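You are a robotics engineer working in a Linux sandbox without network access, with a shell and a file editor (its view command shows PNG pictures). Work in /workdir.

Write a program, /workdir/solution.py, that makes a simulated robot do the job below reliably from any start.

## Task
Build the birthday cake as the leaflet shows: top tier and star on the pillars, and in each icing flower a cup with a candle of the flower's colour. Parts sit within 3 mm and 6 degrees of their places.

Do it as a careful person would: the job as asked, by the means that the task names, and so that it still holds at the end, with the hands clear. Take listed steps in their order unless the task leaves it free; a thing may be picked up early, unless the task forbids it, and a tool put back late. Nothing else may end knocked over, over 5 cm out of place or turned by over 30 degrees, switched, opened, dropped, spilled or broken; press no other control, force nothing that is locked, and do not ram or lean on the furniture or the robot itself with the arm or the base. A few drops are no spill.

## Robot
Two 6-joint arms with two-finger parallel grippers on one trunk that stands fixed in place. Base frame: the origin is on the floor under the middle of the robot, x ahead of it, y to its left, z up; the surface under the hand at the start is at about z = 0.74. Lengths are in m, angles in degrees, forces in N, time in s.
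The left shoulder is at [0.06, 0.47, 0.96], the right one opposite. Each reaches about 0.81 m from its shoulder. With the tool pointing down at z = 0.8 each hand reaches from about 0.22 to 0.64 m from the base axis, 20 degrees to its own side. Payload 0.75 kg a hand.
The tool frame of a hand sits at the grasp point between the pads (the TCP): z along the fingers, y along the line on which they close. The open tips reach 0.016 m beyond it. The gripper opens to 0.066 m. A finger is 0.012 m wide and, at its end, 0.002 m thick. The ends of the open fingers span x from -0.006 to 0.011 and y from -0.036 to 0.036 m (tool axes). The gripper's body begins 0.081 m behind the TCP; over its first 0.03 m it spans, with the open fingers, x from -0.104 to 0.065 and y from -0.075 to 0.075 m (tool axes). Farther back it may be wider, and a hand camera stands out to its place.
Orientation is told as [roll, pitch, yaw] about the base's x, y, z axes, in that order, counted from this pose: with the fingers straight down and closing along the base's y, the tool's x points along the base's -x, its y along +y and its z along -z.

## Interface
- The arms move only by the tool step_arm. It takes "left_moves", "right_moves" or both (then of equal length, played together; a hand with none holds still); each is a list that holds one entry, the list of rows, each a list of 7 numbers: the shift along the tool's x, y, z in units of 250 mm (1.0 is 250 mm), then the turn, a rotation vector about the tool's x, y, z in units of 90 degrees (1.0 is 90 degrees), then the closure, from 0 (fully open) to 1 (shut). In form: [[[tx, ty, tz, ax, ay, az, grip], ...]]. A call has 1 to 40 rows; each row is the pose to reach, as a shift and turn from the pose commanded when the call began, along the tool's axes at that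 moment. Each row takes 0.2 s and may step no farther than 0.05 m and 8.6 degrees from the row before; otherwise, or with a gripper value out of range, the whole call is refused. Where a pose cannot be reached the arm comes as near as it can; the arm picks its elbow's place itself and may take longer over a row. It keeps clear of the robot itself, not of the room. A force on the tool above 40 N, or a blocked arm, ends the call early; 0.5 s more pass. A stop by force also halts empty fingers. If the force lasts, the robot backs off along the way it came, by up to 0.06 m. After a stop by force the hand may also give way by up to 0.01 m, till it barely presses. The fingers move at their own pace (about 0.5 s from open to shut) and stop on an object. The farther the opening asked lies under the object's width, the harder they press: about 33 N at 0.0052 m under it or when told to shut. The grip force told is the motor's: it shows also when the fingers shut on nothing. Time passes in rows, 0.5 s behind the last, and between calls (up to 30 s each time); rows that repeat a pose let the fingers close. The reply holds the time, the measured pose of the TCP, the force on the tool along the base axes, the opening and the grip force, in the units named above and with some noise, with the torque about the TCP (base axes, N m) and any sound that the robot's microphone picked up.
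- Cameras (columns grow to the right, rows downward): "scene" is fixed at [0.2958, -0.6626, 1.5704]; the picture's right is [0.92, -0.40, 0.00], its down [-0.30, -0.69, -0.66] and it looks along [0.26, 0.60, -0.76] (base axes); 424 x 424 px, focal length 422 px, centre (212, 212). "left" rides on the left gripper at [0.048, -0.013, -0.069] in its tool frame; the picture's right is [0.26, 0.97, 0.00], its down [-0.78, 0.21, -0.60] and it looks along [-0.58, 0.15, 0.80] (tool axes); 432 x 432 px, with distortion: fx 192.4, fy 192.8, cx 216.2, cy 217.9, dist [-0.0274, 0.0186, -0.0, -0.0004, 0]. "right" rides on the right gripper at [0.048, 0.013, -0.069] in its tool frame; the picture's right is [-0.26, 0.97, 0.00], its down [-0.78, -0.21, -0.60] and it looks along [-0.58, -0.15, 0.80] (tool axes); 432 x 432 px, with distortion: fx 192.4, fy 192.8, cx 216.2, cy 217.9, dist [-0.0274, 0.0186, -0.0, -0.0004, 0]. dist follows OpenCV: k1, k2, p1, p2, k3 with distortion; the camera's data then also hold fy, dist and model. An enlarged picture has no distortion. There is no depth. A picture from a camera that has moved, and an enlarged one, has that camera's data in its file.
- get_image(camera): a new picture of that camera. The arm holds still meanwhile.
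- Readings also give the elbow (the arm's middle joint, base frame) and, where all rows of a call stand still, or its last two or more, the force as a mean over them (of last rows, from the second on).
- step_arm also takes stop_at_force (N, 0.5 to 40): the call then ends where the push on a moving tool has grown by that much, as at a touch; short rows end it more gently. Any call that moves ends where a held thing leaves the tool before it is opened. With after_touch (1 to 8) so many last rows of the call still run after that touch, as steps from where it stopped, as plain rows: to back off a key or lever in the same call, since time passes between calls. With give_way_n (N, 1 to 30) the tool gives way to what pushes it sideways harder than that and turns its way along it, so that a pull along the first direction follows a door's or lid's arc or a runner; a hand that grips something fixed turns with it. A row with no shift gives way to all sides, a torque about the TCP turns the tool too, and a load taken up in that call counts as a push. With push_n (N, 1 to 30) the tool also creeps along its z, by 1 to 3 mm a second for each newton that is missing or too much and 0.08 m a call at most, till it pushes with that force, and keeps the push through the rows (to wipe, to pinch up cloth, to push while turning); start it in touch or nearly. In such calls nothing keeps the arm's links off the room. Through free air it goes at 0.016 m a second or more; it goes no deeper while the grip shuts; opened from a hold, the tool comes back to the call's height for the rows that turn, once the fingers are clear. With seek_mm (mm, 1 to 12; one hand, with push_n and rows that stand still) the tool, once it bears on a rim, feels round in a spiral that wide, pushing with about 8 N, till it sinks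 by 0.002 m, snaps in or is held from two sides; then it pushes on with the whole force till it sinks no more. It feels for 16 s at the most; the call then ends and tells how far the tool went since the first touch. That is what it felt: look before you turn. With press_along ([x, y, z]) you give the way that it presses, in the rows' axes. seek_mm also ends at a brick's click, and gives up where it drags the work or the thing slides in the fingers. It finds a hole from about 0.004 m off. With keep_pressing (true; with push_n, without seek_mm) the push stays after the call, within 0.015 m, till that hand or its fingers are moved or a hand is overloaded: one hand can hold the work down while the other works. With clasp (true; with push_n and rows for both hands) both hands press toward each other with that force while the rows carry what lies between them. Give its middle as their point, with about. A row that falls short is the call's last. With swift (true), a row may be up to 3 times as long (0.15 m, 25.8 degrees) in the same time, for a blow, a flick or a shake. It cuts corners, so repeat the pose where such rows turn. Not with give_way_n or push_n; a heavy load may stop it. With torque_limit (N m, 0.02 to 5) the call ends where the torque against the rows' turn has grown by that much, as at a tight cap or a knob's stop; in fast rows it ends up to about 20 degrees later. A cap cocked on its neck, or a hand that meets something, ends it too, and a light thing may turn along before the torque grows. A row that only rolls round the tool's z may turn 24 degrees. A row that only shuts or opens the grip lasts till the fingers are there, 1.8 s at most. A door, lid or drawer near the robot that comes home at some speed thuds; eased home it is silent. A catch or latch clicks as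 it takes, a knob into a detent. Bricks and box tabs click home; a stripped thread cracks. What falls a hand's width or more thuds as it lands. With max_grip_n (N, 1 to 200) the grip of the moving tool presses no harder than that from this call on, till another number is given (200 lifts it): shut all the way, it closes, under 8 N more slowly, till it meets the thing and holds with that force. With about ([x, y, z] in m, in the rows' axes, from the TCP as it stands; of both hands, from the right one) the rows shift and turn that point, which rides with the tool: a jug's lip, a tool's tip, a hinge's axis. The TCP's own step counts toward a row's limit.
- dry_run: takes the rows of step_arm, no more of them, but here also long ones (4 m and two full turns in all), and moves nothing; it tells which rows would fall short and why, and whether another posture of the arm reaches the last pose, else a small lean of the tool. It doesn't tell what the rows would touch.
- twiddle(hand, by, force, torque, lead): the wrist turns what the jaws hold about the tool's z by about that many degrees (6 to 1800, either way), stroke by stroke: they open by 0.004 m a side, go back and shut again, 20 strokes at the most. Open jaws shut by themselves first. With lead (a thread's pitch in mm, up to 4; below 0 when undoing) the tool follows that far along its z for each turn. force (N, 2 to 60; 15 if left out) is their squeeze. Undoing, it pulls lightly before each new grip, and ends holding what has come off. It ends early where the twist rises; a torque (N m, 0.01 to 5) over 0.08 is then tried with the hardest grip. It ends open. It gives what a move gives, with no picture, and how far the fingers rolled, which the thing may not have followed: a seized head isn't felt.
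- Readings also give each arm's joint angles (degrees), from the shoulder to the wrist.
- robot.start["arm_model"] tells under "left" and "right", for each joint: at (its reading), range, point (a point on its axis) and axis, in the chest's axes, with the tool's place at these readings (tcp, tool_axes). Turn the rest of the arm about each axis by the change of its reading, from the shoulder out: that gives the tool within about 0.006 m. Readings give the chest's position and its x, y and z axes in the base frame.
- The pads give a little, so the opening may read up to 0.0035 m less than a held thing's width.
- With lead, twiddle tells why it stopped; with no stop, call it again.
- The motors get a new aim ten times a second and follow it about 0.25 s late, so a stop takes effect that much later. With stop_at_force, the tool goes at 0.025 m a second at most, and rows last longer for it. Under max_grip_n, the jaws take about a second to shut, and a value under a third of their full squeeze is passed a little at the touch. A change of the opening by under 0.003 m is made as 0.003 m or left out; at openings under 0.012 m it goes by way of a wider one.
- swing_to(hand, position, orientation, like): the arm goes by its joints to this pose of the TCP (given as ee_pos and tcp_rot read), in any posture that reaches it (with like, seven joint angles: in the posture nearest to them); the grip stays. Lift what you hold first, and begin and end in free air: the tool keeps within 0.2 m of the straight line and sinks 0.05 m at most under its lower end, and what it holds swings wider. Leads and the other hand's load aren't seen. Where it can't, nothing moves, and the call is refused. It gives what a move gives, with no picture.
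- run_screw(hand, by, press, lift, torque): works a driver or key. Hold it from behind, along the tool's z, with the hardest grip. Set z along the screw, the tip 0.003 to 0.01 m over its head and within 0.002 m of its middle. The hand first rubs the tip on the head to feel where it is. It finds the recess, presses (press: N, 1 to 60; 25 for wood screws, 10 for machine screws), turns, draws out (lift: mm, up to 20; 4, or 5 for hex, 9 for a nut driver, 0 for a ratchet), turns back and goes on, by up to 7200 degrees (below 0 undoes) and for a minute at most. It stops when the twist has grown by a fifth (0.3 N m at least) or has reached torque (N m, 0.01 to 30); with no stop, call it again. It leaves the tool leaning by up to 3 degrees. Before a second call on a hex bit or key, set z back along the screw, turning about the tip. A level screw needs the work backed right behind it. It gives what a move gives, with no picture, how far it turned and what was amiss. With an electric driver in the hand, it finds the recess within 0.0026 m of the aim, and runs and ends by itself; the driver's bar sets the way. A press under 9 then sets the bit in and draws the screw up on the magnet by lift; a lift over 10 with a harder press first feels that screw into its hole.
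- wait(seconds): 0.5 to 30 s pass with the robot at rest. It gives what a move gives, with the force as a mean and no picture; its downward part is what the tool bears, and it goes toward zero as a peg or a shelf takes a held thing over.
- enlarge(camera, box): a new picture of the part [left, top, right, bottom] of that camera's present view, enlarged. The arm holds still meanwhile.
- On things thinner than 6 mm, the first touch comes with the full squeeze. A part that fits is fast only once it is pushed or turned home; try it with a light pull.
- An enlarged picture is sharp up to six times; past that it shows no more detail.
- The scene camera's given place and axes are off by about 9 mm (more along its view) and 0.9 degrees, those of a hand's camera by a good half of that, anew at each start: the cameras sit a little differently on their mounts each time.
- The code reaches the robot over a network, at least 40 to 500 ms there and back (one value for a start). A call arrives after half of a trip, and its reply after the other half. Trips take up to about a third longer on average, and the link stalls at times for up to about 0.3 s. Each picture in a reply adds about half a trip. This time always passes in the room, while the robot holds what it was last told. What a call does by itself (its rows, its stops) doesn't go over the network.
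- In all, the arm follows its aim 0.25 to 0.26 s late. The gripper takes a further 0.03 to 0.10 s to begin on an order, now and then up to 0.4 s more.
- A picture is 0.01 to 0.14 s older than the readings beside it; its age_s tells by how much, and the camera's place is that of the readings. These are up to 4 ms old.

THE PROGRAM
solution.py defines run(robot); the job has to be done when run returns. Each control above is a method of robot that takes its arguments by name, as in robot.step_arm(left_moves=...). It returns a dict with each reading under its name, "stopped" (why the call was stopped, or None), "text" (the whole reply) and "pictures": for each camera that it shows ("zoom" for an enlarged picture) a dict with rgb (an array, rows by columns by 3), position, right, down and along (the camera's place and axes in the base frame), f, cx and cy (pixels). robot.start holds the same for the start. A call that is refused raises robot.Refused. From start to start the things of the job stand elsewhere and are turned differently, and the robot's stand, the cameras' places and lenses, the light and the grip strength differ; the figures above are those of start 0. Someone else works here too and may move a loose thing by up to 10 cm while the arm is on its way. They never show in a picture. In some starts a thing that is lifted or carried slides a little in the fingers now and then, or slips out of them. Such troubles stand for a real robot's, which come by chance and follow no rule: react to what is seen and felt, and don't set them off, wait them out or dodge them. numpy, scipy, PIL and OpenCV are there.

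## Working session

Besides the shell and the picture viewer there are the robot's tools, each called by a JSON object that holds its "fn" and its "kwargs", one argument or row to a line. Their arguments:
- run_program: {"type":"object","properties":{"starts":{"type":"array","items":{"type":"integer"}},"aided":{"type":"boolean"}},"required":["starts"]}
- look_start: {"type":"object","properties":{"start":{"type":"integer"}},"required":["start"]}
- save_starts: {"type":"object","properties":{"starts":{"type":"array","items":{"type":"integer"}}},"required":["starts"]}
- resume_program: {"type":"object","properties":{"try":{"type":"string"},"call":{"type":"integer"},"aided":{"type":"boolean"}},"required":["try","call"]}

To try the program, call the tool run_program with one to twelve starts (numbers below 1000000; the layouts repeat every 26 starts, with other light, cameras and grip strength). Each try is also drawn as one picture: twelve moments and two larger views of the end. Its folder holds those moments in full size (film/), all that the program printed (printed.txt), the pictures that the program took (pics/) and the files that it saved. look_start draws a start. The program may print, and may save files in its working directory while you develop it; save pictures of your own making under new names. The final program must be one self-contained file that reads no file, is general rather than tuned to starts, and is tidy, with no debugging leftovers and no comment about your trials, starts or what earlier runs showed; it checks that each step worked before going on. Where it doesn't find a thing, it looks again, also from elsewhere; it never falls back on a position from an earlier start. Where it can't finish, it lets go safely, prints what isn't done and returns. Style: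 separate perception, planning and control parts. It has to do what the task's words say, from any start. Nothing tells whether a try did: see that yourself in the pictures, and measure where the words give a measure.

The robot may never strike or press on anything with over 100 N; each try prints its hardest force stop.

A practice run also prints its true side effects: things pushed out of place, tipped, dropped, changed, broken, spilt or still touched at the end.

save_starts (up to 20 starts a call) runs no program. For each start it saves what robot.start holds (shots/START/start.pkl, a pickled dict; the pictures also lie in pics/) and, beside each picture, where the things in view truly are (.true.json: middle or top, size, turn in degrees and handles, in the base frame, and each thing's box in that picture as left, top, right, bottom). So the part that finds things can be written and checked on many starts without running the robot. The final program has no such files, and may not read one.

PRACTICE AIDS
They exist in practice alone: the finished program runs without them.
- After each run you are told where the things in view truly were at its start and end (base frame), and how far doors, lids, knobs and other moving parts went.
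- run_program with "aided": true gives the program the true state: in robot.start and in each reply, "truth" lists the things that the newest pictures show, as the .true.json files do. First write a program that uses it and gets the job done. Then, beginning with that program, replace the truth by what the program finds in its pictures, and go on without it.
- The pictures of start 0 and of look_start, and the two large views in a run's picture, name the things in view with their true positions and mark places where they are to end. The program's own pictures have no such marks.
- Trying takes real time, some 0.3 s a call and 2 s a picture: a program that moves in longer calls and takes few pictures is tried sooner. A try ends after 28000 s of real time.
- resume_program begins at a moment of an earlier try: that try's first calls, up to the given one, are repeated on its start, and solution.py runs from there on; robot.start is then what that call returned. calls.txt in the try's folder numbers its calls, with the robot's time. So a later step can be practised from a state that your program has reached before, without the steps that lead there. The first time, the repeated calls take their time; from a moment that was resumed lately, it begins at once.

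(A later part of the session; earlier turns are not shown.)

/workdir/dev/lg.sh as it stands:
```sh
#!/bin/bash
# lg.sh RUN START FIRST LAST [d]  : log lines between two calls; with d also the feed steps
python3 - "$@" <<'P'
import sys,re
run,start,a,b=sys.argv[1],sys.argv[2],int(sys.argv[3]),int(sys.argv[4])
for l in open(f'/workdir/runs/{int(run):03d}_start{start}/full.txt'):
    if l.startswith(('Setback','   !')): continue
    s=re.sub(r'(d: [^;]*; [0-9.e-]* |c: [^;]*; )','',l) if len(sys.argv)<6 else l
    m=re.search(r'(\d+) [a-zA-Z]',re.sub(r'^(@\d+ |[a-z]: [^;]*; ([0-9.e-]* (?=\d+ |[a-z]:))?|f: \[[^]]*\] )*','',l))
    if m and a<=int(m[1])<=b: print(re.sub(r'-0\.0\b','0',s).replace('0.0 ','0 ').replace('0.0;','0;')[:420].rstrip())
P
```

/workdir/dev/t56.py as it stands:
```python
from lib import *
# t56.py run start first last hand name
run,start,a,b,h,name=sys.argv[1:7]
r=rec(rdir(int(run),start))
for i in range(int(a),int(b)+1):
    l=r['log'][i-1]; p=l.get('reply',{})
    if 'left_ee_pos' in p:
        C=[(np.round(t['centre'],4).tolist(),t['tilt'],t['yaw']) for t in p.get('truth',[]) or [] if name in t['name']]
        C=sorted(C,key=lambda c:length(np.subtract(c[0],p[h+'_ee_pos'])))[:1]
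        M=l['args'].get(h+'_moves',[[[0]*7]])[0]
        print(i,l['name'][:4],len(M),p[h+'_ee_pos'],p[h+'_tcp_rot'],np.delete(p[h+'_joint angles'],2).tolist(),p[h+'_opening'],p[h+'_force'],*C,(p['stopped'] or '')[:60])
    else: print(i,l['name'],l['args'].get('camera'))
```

View /workdir/pics/o.png

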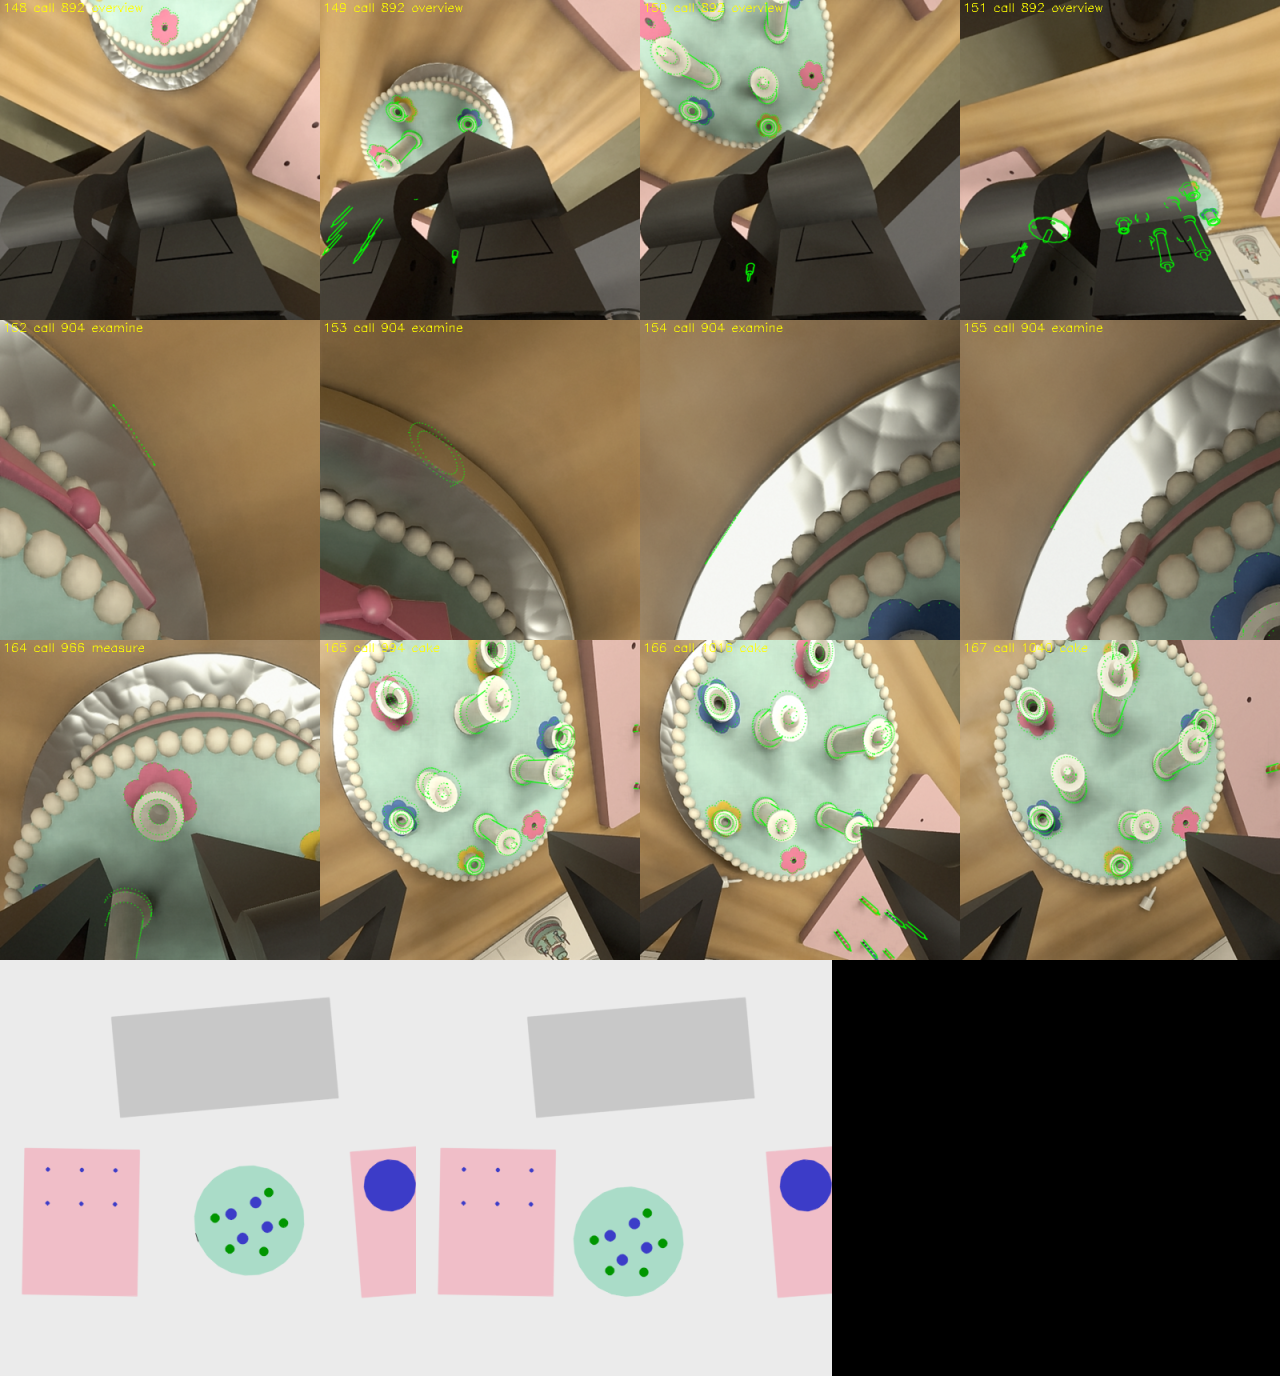

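```bash
cd /workdir/dev; ./lg.sh 46 143 380 860 | cut -c1-230 | grep -v "measure\|aligned" | head -120
```

```text
381 sits -0.2 0.1 -0.2; 0.08349 0
@381 381 TRANSFER left cup 459.5 316.8 757.0; cup 436.8 9.2 821.7; 0.27 0
386 confirm [0.95/117] -1.0 0.4 2.2 / -0.2 1.0 0.6;
394 gripped cup -2.7 -0.5 -2.5 / 0.2 0.9 0.3; 0.0129
399 SETBACK a cup slipped out of the fingers
@421 421 TRANSFER left cup 313.6 338.8 744.8; cup 502.2 17.7 821.7; 0.61 0
426 confirm [0.93/148] 1.4 0.6 0.3 / 0.3 0.1 -0.1;
433 gripped cup -2.5 -1.4 -0.1 / 0.3 -1.1 -0.1; 0.014
447 slid 1.8 2.3 -2.4 / 3.9 -5.3 -0.2; doubt 0.08062
451 slid 0.1 -0.1 -0.6 / 0.5 0.2 0; doubt 0.08159
468 in 14.94 3.8 -1.9 14.9 / 0.3 -0.1 0.3;
469 SETBACK the cup did not go in
@469 469 TRANSFER left cup 502.2 18.2 854.1; cup 412.3 -50.9 821.4; 0.11 0
478 slid 0.2 -0.1 0.2 / 0.3 -0.5 0; doubt 0.08697
482 slid 0.1 0.3 -0.4 / 0 0.1 0; doubt 0.08768
523 in -0.44 -0.1 -0.1 -0.5 / -2.8 -0.9 0.6;
530 sits -0.3 0.2 -0.6; 0.14 0
@530 530 TRANSFER left cup 512.7 84.6 753.4; HAND 505.8 -18.5 1021.9; 0.60 1
537 confirm [0.89/48] -0.1 -0.7 0.4 / -0.3 0 -0.1;
544 gripped cup 0 -0.2 -0.1 / 0.4 0.3 -0.4; 0.0024
u: 3.1 -1.8 6.7; 1.26 u: -2.1 1.6 7.9; 0.66 u: 1.4 -1.0 16.5; 0.01593 u: -3.4 2.1 19.5; 4.20 u: -1.1 -0.2 23.6; 1.89 559 offered [0.94/158] -0.1 0.7 0.4 / 0.3 -0.3 0; 0.2 0 0.2;
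559 meet -1.0 2.4 0.3 / 1.1 -0.1 0.2; 0.38
568 gripped cup -0.1 0.6 -0.3 / 0 0.2 0.1; 0.014
@571 571 TRANSFER right cup 504.0 -15.7 1020.2; cup 451.8 -103.9 821.5; 0.14 0
574 SETBACK a cup slipped out of the fingers
@593 593 TRANSFER left cup 392.9 99.7 744.9; HAND 417.8 -12.6 1025.9; 0.61 1
598 confirm [0.90/113] 0.1 -0.5 1.2 / 1.5 0.1 0.2;
607 gripped cup 0.2 -0.1 -0.3 / 0 -0.5 0.6; 0.0028
u: -1.6 1.7 0.3; 1.47 u: -0.7 -0.3 3.1; 1.36 u: 0.7 0.2 7.4; 1.08 u: 2.0 -0.6 14.5; -0.002127 u: -0.7 0.3 17.9; 0.40 620 offered [0.93/137] -0.3 1.5 4.4 / -4.3 0.8 0.5; 0.2 -2.0 -1.0;
620 meet 3.3 5.2 13.4 / -4.8 0.7 0.4; 0.60
624 offered [0.94/137] 0 0.4 0.5 / 1.2 -0.1 0.6; -0.3 -2.2 -0.9;
624 meet 0.2 0.4 2.7 / 1.0 -0.4 0.6; 0.25
632 gripped cup 0.2 -0.8 -1.6 / 0.1 -0.2 0; 0.0129
@635 635 TRANSFER right cup 420.5 -14.0 1035.5; cup 451.8 -103.9 821.5; 0.20 0
641 slid -0.1 -0.3 2.9 / -6.6 3.6 0.5; doubt 0.27
645 slid -0.1 0.3 -0.4 / 0.4 -0.4 0.5; doubt 0.26
655 in -1.18 0.1 0.7 -1.2 / -0.2 0.5 0.3;
662 sits 0.2 0.2 -0.7; 0.27 0
@662 662 TRANSFER right cup 440.8 -72.4 829.2; HAND 417.8 12.6 1025.9; 0.86 1
668 confirm [0.92/87] -0.8 -1.0 1.0 / 0.6 0.1 0.1;
674 gripped cup -0.7 -1.1 0.1 / -0.7 0.4 -0.2; 0.0024
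u: -0.6 -1.2 1.2; 0.63 u: -0.6 -0.7 3.0; 1.63 u: -0.2 0 7.1; 1.15 u: -0.2 -0.3 11.7; 0.69 u: -0.3 -0.8 16.0; 1.68 689 offered [0.87/160] -0.9 1.3 -1.2 / 0.1 0.9 0; 0.8 0.2 -0.1;
689 meet 1.1 -0.8 0.1 / -0.5 0.9 -0.2; 0.27
697 gripped cup -0.2 -0.5 -0.4 / -0.2 -0.7 0.4; 0.014
@700 700 TRANSFER left cup 418.1 14.1 1021.9; cup 437.1 9.3 822.2; 0.17 0
706 slid -0.2 0.5 -2.3 / -0.6 0.6 0.2; doubt 0.11
710 slid -0.1 0.1 0 / 0 0.1 0.2; doubt 0.12
718 in -1.50 -0.1 -0.2 -1.5 / -0.7 -1.0 0.4;
725 sits -0.2 0.4 -0.7; 0.26 0
@725 725 TRANSFER left cup 345.4 345.9 745.6; HAND 423.9 -9.8 1013.1; 1.35 2
729 confirm [0.79/131] -9.1 -6.6 0.5 / -0.7 -0.2 6.7;
729 SETBACK a cup has shifted
@729 729 TRANSFER left cup 336.3 339.4 746.1; cup 502.8 18.1 822.5; 1.03 0
734 confirm [0.24/151] -0.2 0 0.1 / 0.5 0.2 3.1;
734 SETBACK a cup is no longer where it was
@765 765 TRANSFER left cup 439.6 313.4 758.5; cup 502.8 18.1 822.5; 0.28 0
769 confirm [0.96/107] -0.2 0.3 1.9 / 0.1 0.1 0.8;
775 gripped cup 0.1 0.3 -0.5 / 0.3 -0.3 0.3; 0.0143
785 SETBACK a cup sticks in its hole
@785 785 TRANSFER left cup 439.2 314.7 760.6; cup 502.8 18.1 822.5; 0.26 0
789 confirm [0.94/107] -0.9 0 -0.3 / 0 -0.6 -9.9;
796 gripped cup 2.0 -1.4 -3.2 / 0.2 0.3 0.2; 0
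801 SETBACK a cup could not be taken
816 confirm [0.94/107] -0.3 0 0.6 / 0.1 0 1.1;
@823 823 TRANSFER left cup 428.4 323.0 759.0; cup 502.8 18.1 822.5; 0.26 0
831 confirm [0.24/107] -0.9 0.4 0.6 / -0.1 -0.1 0.3;
831 SETBACK a cup is no longer where it was
@855 855 TRANSFER left cup 415.0 330.1 757.9; cup 502.8 18.1 822.5; 0.29 0
859 confirm [0.95/107] -0.2 0 2.0 / 0.2 0 1.0;
```

```bash
cd /workdir/dev; ./lg.sh 46 143 855 1200 | cut -c1-250 | grep -v "measure\|aligned\|slid" | head -70; python3 t56.py 46 143 386 399 left cup | cut -c1-200;  python3 t56.py 46 143 769 801 left cup | cut -c1-200; grep -a "399 SETBACK\|785 SETBACK" -B1 ../runs/046_start143/full.txt | cut -c1-300
```

```text
@855 855 TRANSFER left cup 415.0 330.1 757.9; cup 502.8 18.1 822.5; 0.29 0
859 confirm [0.95/107] -0.2 0 2.0 / 0.2 0 1.0;
865 gripped cup -2.4 1.8 -3.7 / 0 -0.8 -0.7; 0.014
904 in -0.85 -0.8 -0.2 -0.9 / 2.4 -0.1 0.9;
911 sits -0.1 -0.3 -0.7; 0.35 0
@911 911 TRANSFER left cup 301.9 198.5 752.6; HAND 498.7 -17.9 1024.6; 0.66 1
920 confirm [0.88/48] 0.9 0.4 0.9 / 0.1 -0.4 0.1;
927 gripped cup 0.8 -1.6 0 / 0.3 0.2 0.3; 0.0028
u: -0.1 -0.4 5.6; 0.15 u: -1.2 0.4 8.8; -0.06732 u: 0.5 -1.5 14.1; -0.20 u: 0.1 -0.1 18.9; 0.36 u: 0.1 0.8 23.1; 0.80 942 offered [0.94/127] -0.7 0.7 0.2 / 0.1 -0.4 -1.0; 0.3 -0.2 0.7;
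942 meet 1.1 0.5 2.5 / 0.3 -0.7 -0.5; 0.30
950 gripped cup 0.5 0.9 0.5 / 0.1 0.3 -0.1; 0.0136
@953 953 TRANSFER right cup 499.3 -18.0 1024.1; cup 517.1 -95.3 821.9; 0.19 0
978 in -1.46 0.2 -0.2 -1.5 / 0.8 -2.5 -0.7;
985 sits 0 -0.3 -0.7; 0.13 0
@985 985 PUSH right -52.0 30 0;
1000 SETBACK the cake could not be pushed
1004 cake [0.91/227] 1.0 -0.3 0.4 / 0 0 0;
@1004 1004 PUSH right -52.0 30 0;
@1030 1030 PUSH left -8.7 -5.0 0;
@1050 1050 PUSH left -8.7 -5.0 0;
@1070 1070 TRANSFER left cup 400 374.0 746.1; cup 474.7 -20.4 822.1; 3.18 0
1074 confirm [0.79/18] -8.3 6.9 -0.1 / 0.1 0.1 -17.1;
1074 SETBACK a cup has shifted
@1074 1074 TRANSFER left cup 391.7 380.8 746.0; cup 474.7 -20.4 822.1; 2.26 0
1078 confirm [0.63/150] 0.3 0 0.6 / 0.1 0.2 -0.9;
1082 blocked cup 8.3 -1.5 13.2 / -0.4 -1.8 -0.4;
1087 SETBACK a cup could not be taken
1102 confirm [0.92/131] 0.2 -1.3 2.1 / 3.8 -4.3 1.6;
1106 blocked cup 4.1 -2.0 11.4 / -0.9 -2.1 0.6;
1111 SETBACK a cup could not be taken
1126 confirm [0.83/136] -0.5 -1.1 1.2 / 1.2 -1.5 -0.4;
1130 blocked cup 2.7 -2.2 12.0 / -0.3 -0.1 0.1;
1135 SETBACK a cup could not be taken
1150 confirm [0.92/139] 0.4 -1.6 2.2 / 3.7 -4.2 1.5;
1155 blocked cup 4.6 -2.3 11.1 / -1.4 -3.1 -0.3;
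1160 SETBACK a cup could not be taken
1175 confirm [0.95/142] -0.9 -0.3 2.2 / 0 -0.1 0.2;
1182 eased 3.79
1184 gripped cup 4.0 -1.6 9.2 / -0.7 -0.5 0.2; 0.0095
1189 SETBACK a cup could not be taken
386 enlarge left
387 step 1 [0.4589, 0.3141, 0.8063] [-1.5, -8.1, -165.2] [19.8, 32.6, 93.4, 3.8, 61.6, -147.6] 0.0238 [-14.9, 4.0, 2.5] 
388 step 2 [0.4584, 0.3139, 0.7992] [-1.1, -7.8, -165.2] [19.8, 33.1, 94.2, 4.0, 59.8, -147.8] 0.0238 [4.0, -0.9, 5.8] 
389 step 2 [0.4567, 0.314, 0.7881] [-1.7, -8.6, -165.1] [19.8, 34.7, 94.0, 4.1, 59.4, -147.8] 0.0238 [-13.8, 6.4, 4.1] 
390 step 1 [0.4583, 0.3135, 0.7851] [-1.7, -8.6, -165.1] [19.8, 35.3, 93.6, 4.1, 59.3, -147.8] 0.0238 [-14.2, 4.5, 4.8] 
391 step 1 [0.4587, 0.3133, 0.783] [-1.7, -8.7, -165.1] [19.8, 35.6, 93.4, 4.1, 59.1, -147.8] 0.0238 [-13.8, 5.7, 4.2] 
392 step 1 [0.4595, 0.3129, 0.7821] [-1.7, -8.6, -165.1] [19.8, 35.8, 93.2, 4.1, 59.1, -147.8] 0.0238 [-14.5, 5.9, 3.9] 
393 step 1 [0.4575, 0.3131, 0.7791] [-1.6, -8.6, -165.1] [19.9, 35.9, 93.9, 4.1, 58.3, -147.8] 0.0238 [10.1, -3.2, 0.4] 
394 step 2 [0.4556, 0.3129, 0.779] [-1.8, -9.0, -164.9] [19.9, 35.9, 93.9, 4.3, 58.6, -147.7] 0.0129 [0.2, -2.7, 5.1] 
395 step 2 [0.4552, 0.3128, 0.7792] [-1.9, -9.0, -164.9] [20.0, 35.9, 93.9, 4.2, 58.8, -147.5] 0.0126 [-1.9, 1.3, -10.7] 
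396 step 1 [0.4541, 0.3133, 0.7801] [-2.1, -9.5, -164.7] [19.9, 35.9, 93.8, 4.3, 59.4, -147.5] 0.0126 [-1.7, 0.0, -12.4] 
397 step 1 [0.456, 0.3148, 0.78] [-1.8, -9.0, -165.2] [19.7, 35.8, 93.9, 4.2, 58.8, -148.1] 0.0133 [13.8, -6.3, -16.1] 
398 step 1 [0.4544, 0.3144, 0.782] [-1.9, -9.5, -164.4] [19.7, 35.5, 93.9, 4.5, 59.4, -147.5] 0.0129 [3.2, -0.8, -19.1] 
399 step 3 [0.4574, 0.3125, 0.779] [-1.8, -8.7, -165.2] [20.0, 36.0, 93.7, 4.1, 58.5, -147.7] 0.0 [-0.1, 0.2, -1.6] stopped in row 3 (left hand): the held thing left the tool; 
769 enlarge left
770 step 1 [0.4502, 0.3157, 0.8042] [3.4, 29.6, 28.6] [13.7, 42.3, 81.0, 16.9, 82.2, 35.2] 0.0238 [5.7, -0.7, 5.1] 
771 step 1 [0.4493, 0.3167, 0.7946] [3.8, 29.8, 28.8] [13.7, 43.4, 81.0, 16.8, 81.4, 35.0] 0.0238 [-7.6, 1.8, 4.5] 
772 step 2 [0.4492, 0.3168, 0.7816] [4.3, 30.0, 29.1] [13.7, 45.0, 80.8, 16.8, 80.3, 34.9] 0.0238 [-15.7, 4.1, 4.6] 
773 step 1 [0.4492, 0.3163, 0.7772] [4.3, 30.0, 29.1] [13.7, 45.6, 80.8, 16.8, 79.9, 34.8] 0.0238 [-16.1, 5.1, 5.7] 
774 step 1 [0.4493, 0.3164, 0.7751] [4.0, 29.6, 28.9] [13.8, 45.6, 81.1, 16.8, 79.1, 34.6] 0.0238 [7.5, -1.1, 0.7] 
775 step 2 [0.4489, 0.3167, 0.7749] [4.0, 29.7, 28.9] [13.7, 45.6, 81.2, 16.8, 79.1, 34.5] 0.0143 [7.8, -1.4, 1.7] 
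776 step 3 [0.4488, 0.3167, 0.775] [4.0, 29.7, 28.9] [13.7, 45.6, 81.2, 16.8, 79.1, 34.5] 0.0143 [8.6, -1.9, -12.5] 
777 step 1 [0.4482, 0.3167, 0.7754] [4.1, 29.9, 28.9] [13.7, 45.6, 81.2, 16.8, 79.3, 34.5] 0.0143 [8.4, -3.0, -13.6] 
778 step 1 [0.4477, 0.317, 0.7756] [4.3, 29.9, 28.9] [13.8, 45.5, 81.2, 16.7, 79.5, 34.5] 0.0143 [16.1, -4.9, -17.0] 
779 step 1 [0.4475, 0.3172, 0.7769] [4.6, 29.9, 29.3] [13.8, 45.4, 81.2, 16.6, 79.7, 35.0] 0.0143 [15.6, -5.8, -17.0] 
780 step 3 [0.4488, 0.3176, 0.7751] [3.9, 29.7, 28.9] [13.6, 45.4, 81.4, 16.8, 79.0, 34.3] 0.0143 [5.7, -0.6, 7.5] 
781 step 2 [0.4489, 0.3175, 0.7738] [3.7, 29.6, 28.7] [13.6, 45.6, 81.4, 16.9, 78.7, 34.1] 0.0245 [0.4, -0.1, 4.3] 
782 step 3 [0.4486, 0.318, 0.7799] [3.6, 29.8, 28.5] [13.5, 44.9, 81.4, 16.9, 79.5, 34.2] 0.0245 [4.5, -1.9, -7.7] 
783 step 1 [0.4479, 0.3183, 0.7883] [4.3, 29.8, 29.3] [13.5, 43.9, 81.4, 16.6, 80.7, 35.1] 0.0245 [-2.4, 0.8, -7.9] 
784 step 2 [0.4518, 0.3174, 0.8022] [3.6, 29.2, 29.0] [13.5, 42.4, 80.9, 16.6, 81.8, 35.5] 0.0245 [-1.8, 0.3, -7.2] 
785 step 1 [0.4507, 0.3176, 0.8103] [3.8, 29.4, 28.9] [13.5, 41.6, 80.9, 16.6, 82.9, 35.6] 0.0245 [10.8, -3.4, -6.6] 
786 step 2 [0.4506, 0.3176, 0.8108] [3.8, 29.5, 28.9] [13.6, 41.5, 80.9, 16.6, 83.0, 35.6] 0.0245 [10.4, -1.4, -7.1] 
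787 swin 1 [0.4503, 0.318, 0.811] [3.9, 29.5, 29.0] [13.5, 41.5, 80.9, 16.5, 83.1, 35.7] 0.0245 [-8.8, 2.6, -2.3] 
788 step 7 [0.4518, 0.3076, 0.8126] [2.7, 31.1, -21.4] [23.3, 47.2, 69.9, -1.7, 94.1, 1.4] 0.0245 [-19.2, 8.8, 2.2] 
789 enlarge left
790 step 1 [0.4511, 0.3072, 0.8059] [3.7, 30.7, -21.1] [23.7, 47.5, 70.6, -2.4, 92.7, 2.1] 0.0245 [5.5, -2.1, 5.1] 
791 step 1 [0.4507, 0.3071, 0.7993] [3.5, 30.7, -21.3] [23.7, 48.1, 70.9, -2.2, 91.9, 1.9] 0.0245 [5.4, -3.4, 3.5] 
792 step 2 [0.45, 0.3087, 0.7875] [3.4, 31.0, -21.3] [23.5, 49.3, 71.2, -2.2, 90.7, 1.8] 0.0245 [-3.0, 0.1, 3.2] 
793 step 1 [0.45, 0.3085, 0.7823] [3.4, 31.4, -21.3] [23.5, 50.2, 70.6, -2.2, 90.7, 1.8] 0.0245 [-19.2, 9.1, 3.8] 
794 step 1 [0.4508, 0.3081, 0.7792] [3.3, 31.5, -21.3] [23.5, 50.8, 70.1, -2.2, 90.7, 1.8] 0.0245 [-18.2, 9.6, 3.8] 
795 step 1 [0.4517, 0.3076, 0.7769] [3.3, 31.5, -21.3] [23.5, 51.3, 69.6, -2.2, 90.7, 1.8] 0.0245 [-18.6, 7.8, 5.1] 
796 step 2 [0.4528, 0.3066, 0.7744] [3.5, 31.2, -21.1] [23.6, 51.6, 69.5, -2.2, 90.2, 2.1] 0.0 [-8.4, 3.0, 1.0] 
797 step 2 [0.4522, 0.3055, 0.7747] [3.2, 31.3, -21.4] [23.7, 51.6, 69.5, -2.0, 90.3, 1.9] 0.0238 [-10.0, 3.5, 1.8] 
798 step 2 [0.4533, 0.3074, 0.7813] [3.4, 31.2, -21.2] [23.5, 50.8, 69.5, -2.2, 91.0, 1.9] 0.0241 [16.4, -7.1, -6.6] 
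799 step 1 [0.4533, 0.3072, 0.7898] [3.6, 31.1, -21.0] [23.5, 49.9, 69.5, -2.3, 91.9, 2.0] 0.0241 [18.3, -7.9, -7.7] 
800 step 1 [0.4526, 0.3068, 0.8005] [3.6, 31.2, -20.9] [23.6, 48.7, 69.6, -2.3, 93.0, 2.1] 0.0241 [16.5, -6.2, -7.2] 
801 step 2 [0.4522, 0.3062, 0.8103] [3.7, 31.1, -20.6] [23.6, 47.6, 69.6, -2.1, 94.0, 2.4] 0.0241 [4.4, -1.2, -7.5] 
Setback: a cup slipped out of the fingers.
399 SETBACK a cup slipped out of the fingers
--
u: -0.1 -0.0 0.1; 1.90 u: -0.7 -0.0 0.5; 4.17 u: -1.2 0.2 0.8; 7.30 u: -1.4 0.4 2.0; 9.33 Setback: a cup sticks in its hole.
785 SETBACK a cup sticks in its hole
```

```bash
cd /workdir; wc -l src/*.py; ls dev | head -150 | tr '\n' ' '; cat dev/build.sh; cat dev/ed.py; cat dev/x8.py
```

```text
   206 src/a_geometry.py
   470 src/b_models.py
   219 src/c_fitting.py
   407 src/d_finding.py
   206 src/f_planning.py
   414 src/g_moves.py
   318 src/h_control.py
   378 src/i_scout.py
   164 src/j_handling.py
   138 src/k_job.py
  2920 total
build.sh caketop.npy cal1.py cal2.py cal3.py cal4.py common.py e1.py e10.py e2.py e3.py e4.py e40.py e41.py e42.py e43.py e5.py e6.py e7.py e8.py e9.py ed.py edges.json feas.py fine.pkl fr.py gripview.py kin.py lg.py lg.sh lib.py obs5.pkl old_h_job.py old_i_handling.py partview.py prof.py res.sh sb.sh seqs.pkl shim.py show.py sight6.pkl sim.py src_v1 src_v2 src_v3 src_v4 src_v5 src_v6 src_v7 src_v8 t1.py t10.py t11.py t12.py t13.py t14.py t15.py t16.py t17.py t18.py t19.py t2.py t20.py t21.py t22.py t23.py t24.py t25.py t26.py t27.py t28.py t29.py t3.py t30.py t31.py t32.py t33.py t34.py t35.py t36.py t37.py t38.py t39.py t4.py t40.py t41.py t42.py t43.py t44.py t45.py t46.py t47.py t48.py t49.py t5.py t50.py t51.py t52.py t53.py t54.py t55.py t56.py t57.py t58.py t59.py t6.py t60.py t61.py t62.py t63.py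 t64.py t65.py t66.py t67.py t68.py t69.py t7.py t70.py t71.py t72.py t73.py t74.py t75.py t76.py t77.py t78.py t79.py t8.py t80.py t81.py t82.py t83.py t9.py truth.py verdict.py worlds x0.py x1.py x10.py x11.py x12.py x2.py x3.py x4.py x5.py x6.py x7.py x8.py x9.py #!/bin/bash
cd /workdir; cat src/[a-z]_*.py dev/shim.py dev/$1 > solution.py; python3 -c "import ast;ast.parse(open('/workdir/solution.py').read())"
def sub(f,a,b,n=1):
    f=f if '/' in f else [g for g in __import__('glob').glob('/workdir/src/*.py') if g.split('/')[-1].startswith(f+'_')][0]
    s=open(f).read(); assert s.count(a)>=1,(f,a[:60],s.count(a)); assert n==0 or s.count(a)==n,(f,a[:60],s.count(a)); open(f,'w').write(s.replace(a,b))
def between(f,a,z,b):
    f=[g for g in __import__('glob').glob('/workdir/src/*.py') if g.split('/')[-1].startswith(f+'_')][0]
    s=open(f).read(); assert s.count(a)==1,(a,s.count(a)); i=s.index(a); j=s.index(z,i+len(a)) if z else len(s); open(f,'w').write(s[:i]+b+s[j:])
def main(robot):
    job=Job(robot); setjob(job); job.build(); job.finish()
    print('# setbacks',job.setbacks,'undone',[str(p) for p in job.world.places if not p.part])
run=dev(main)
```

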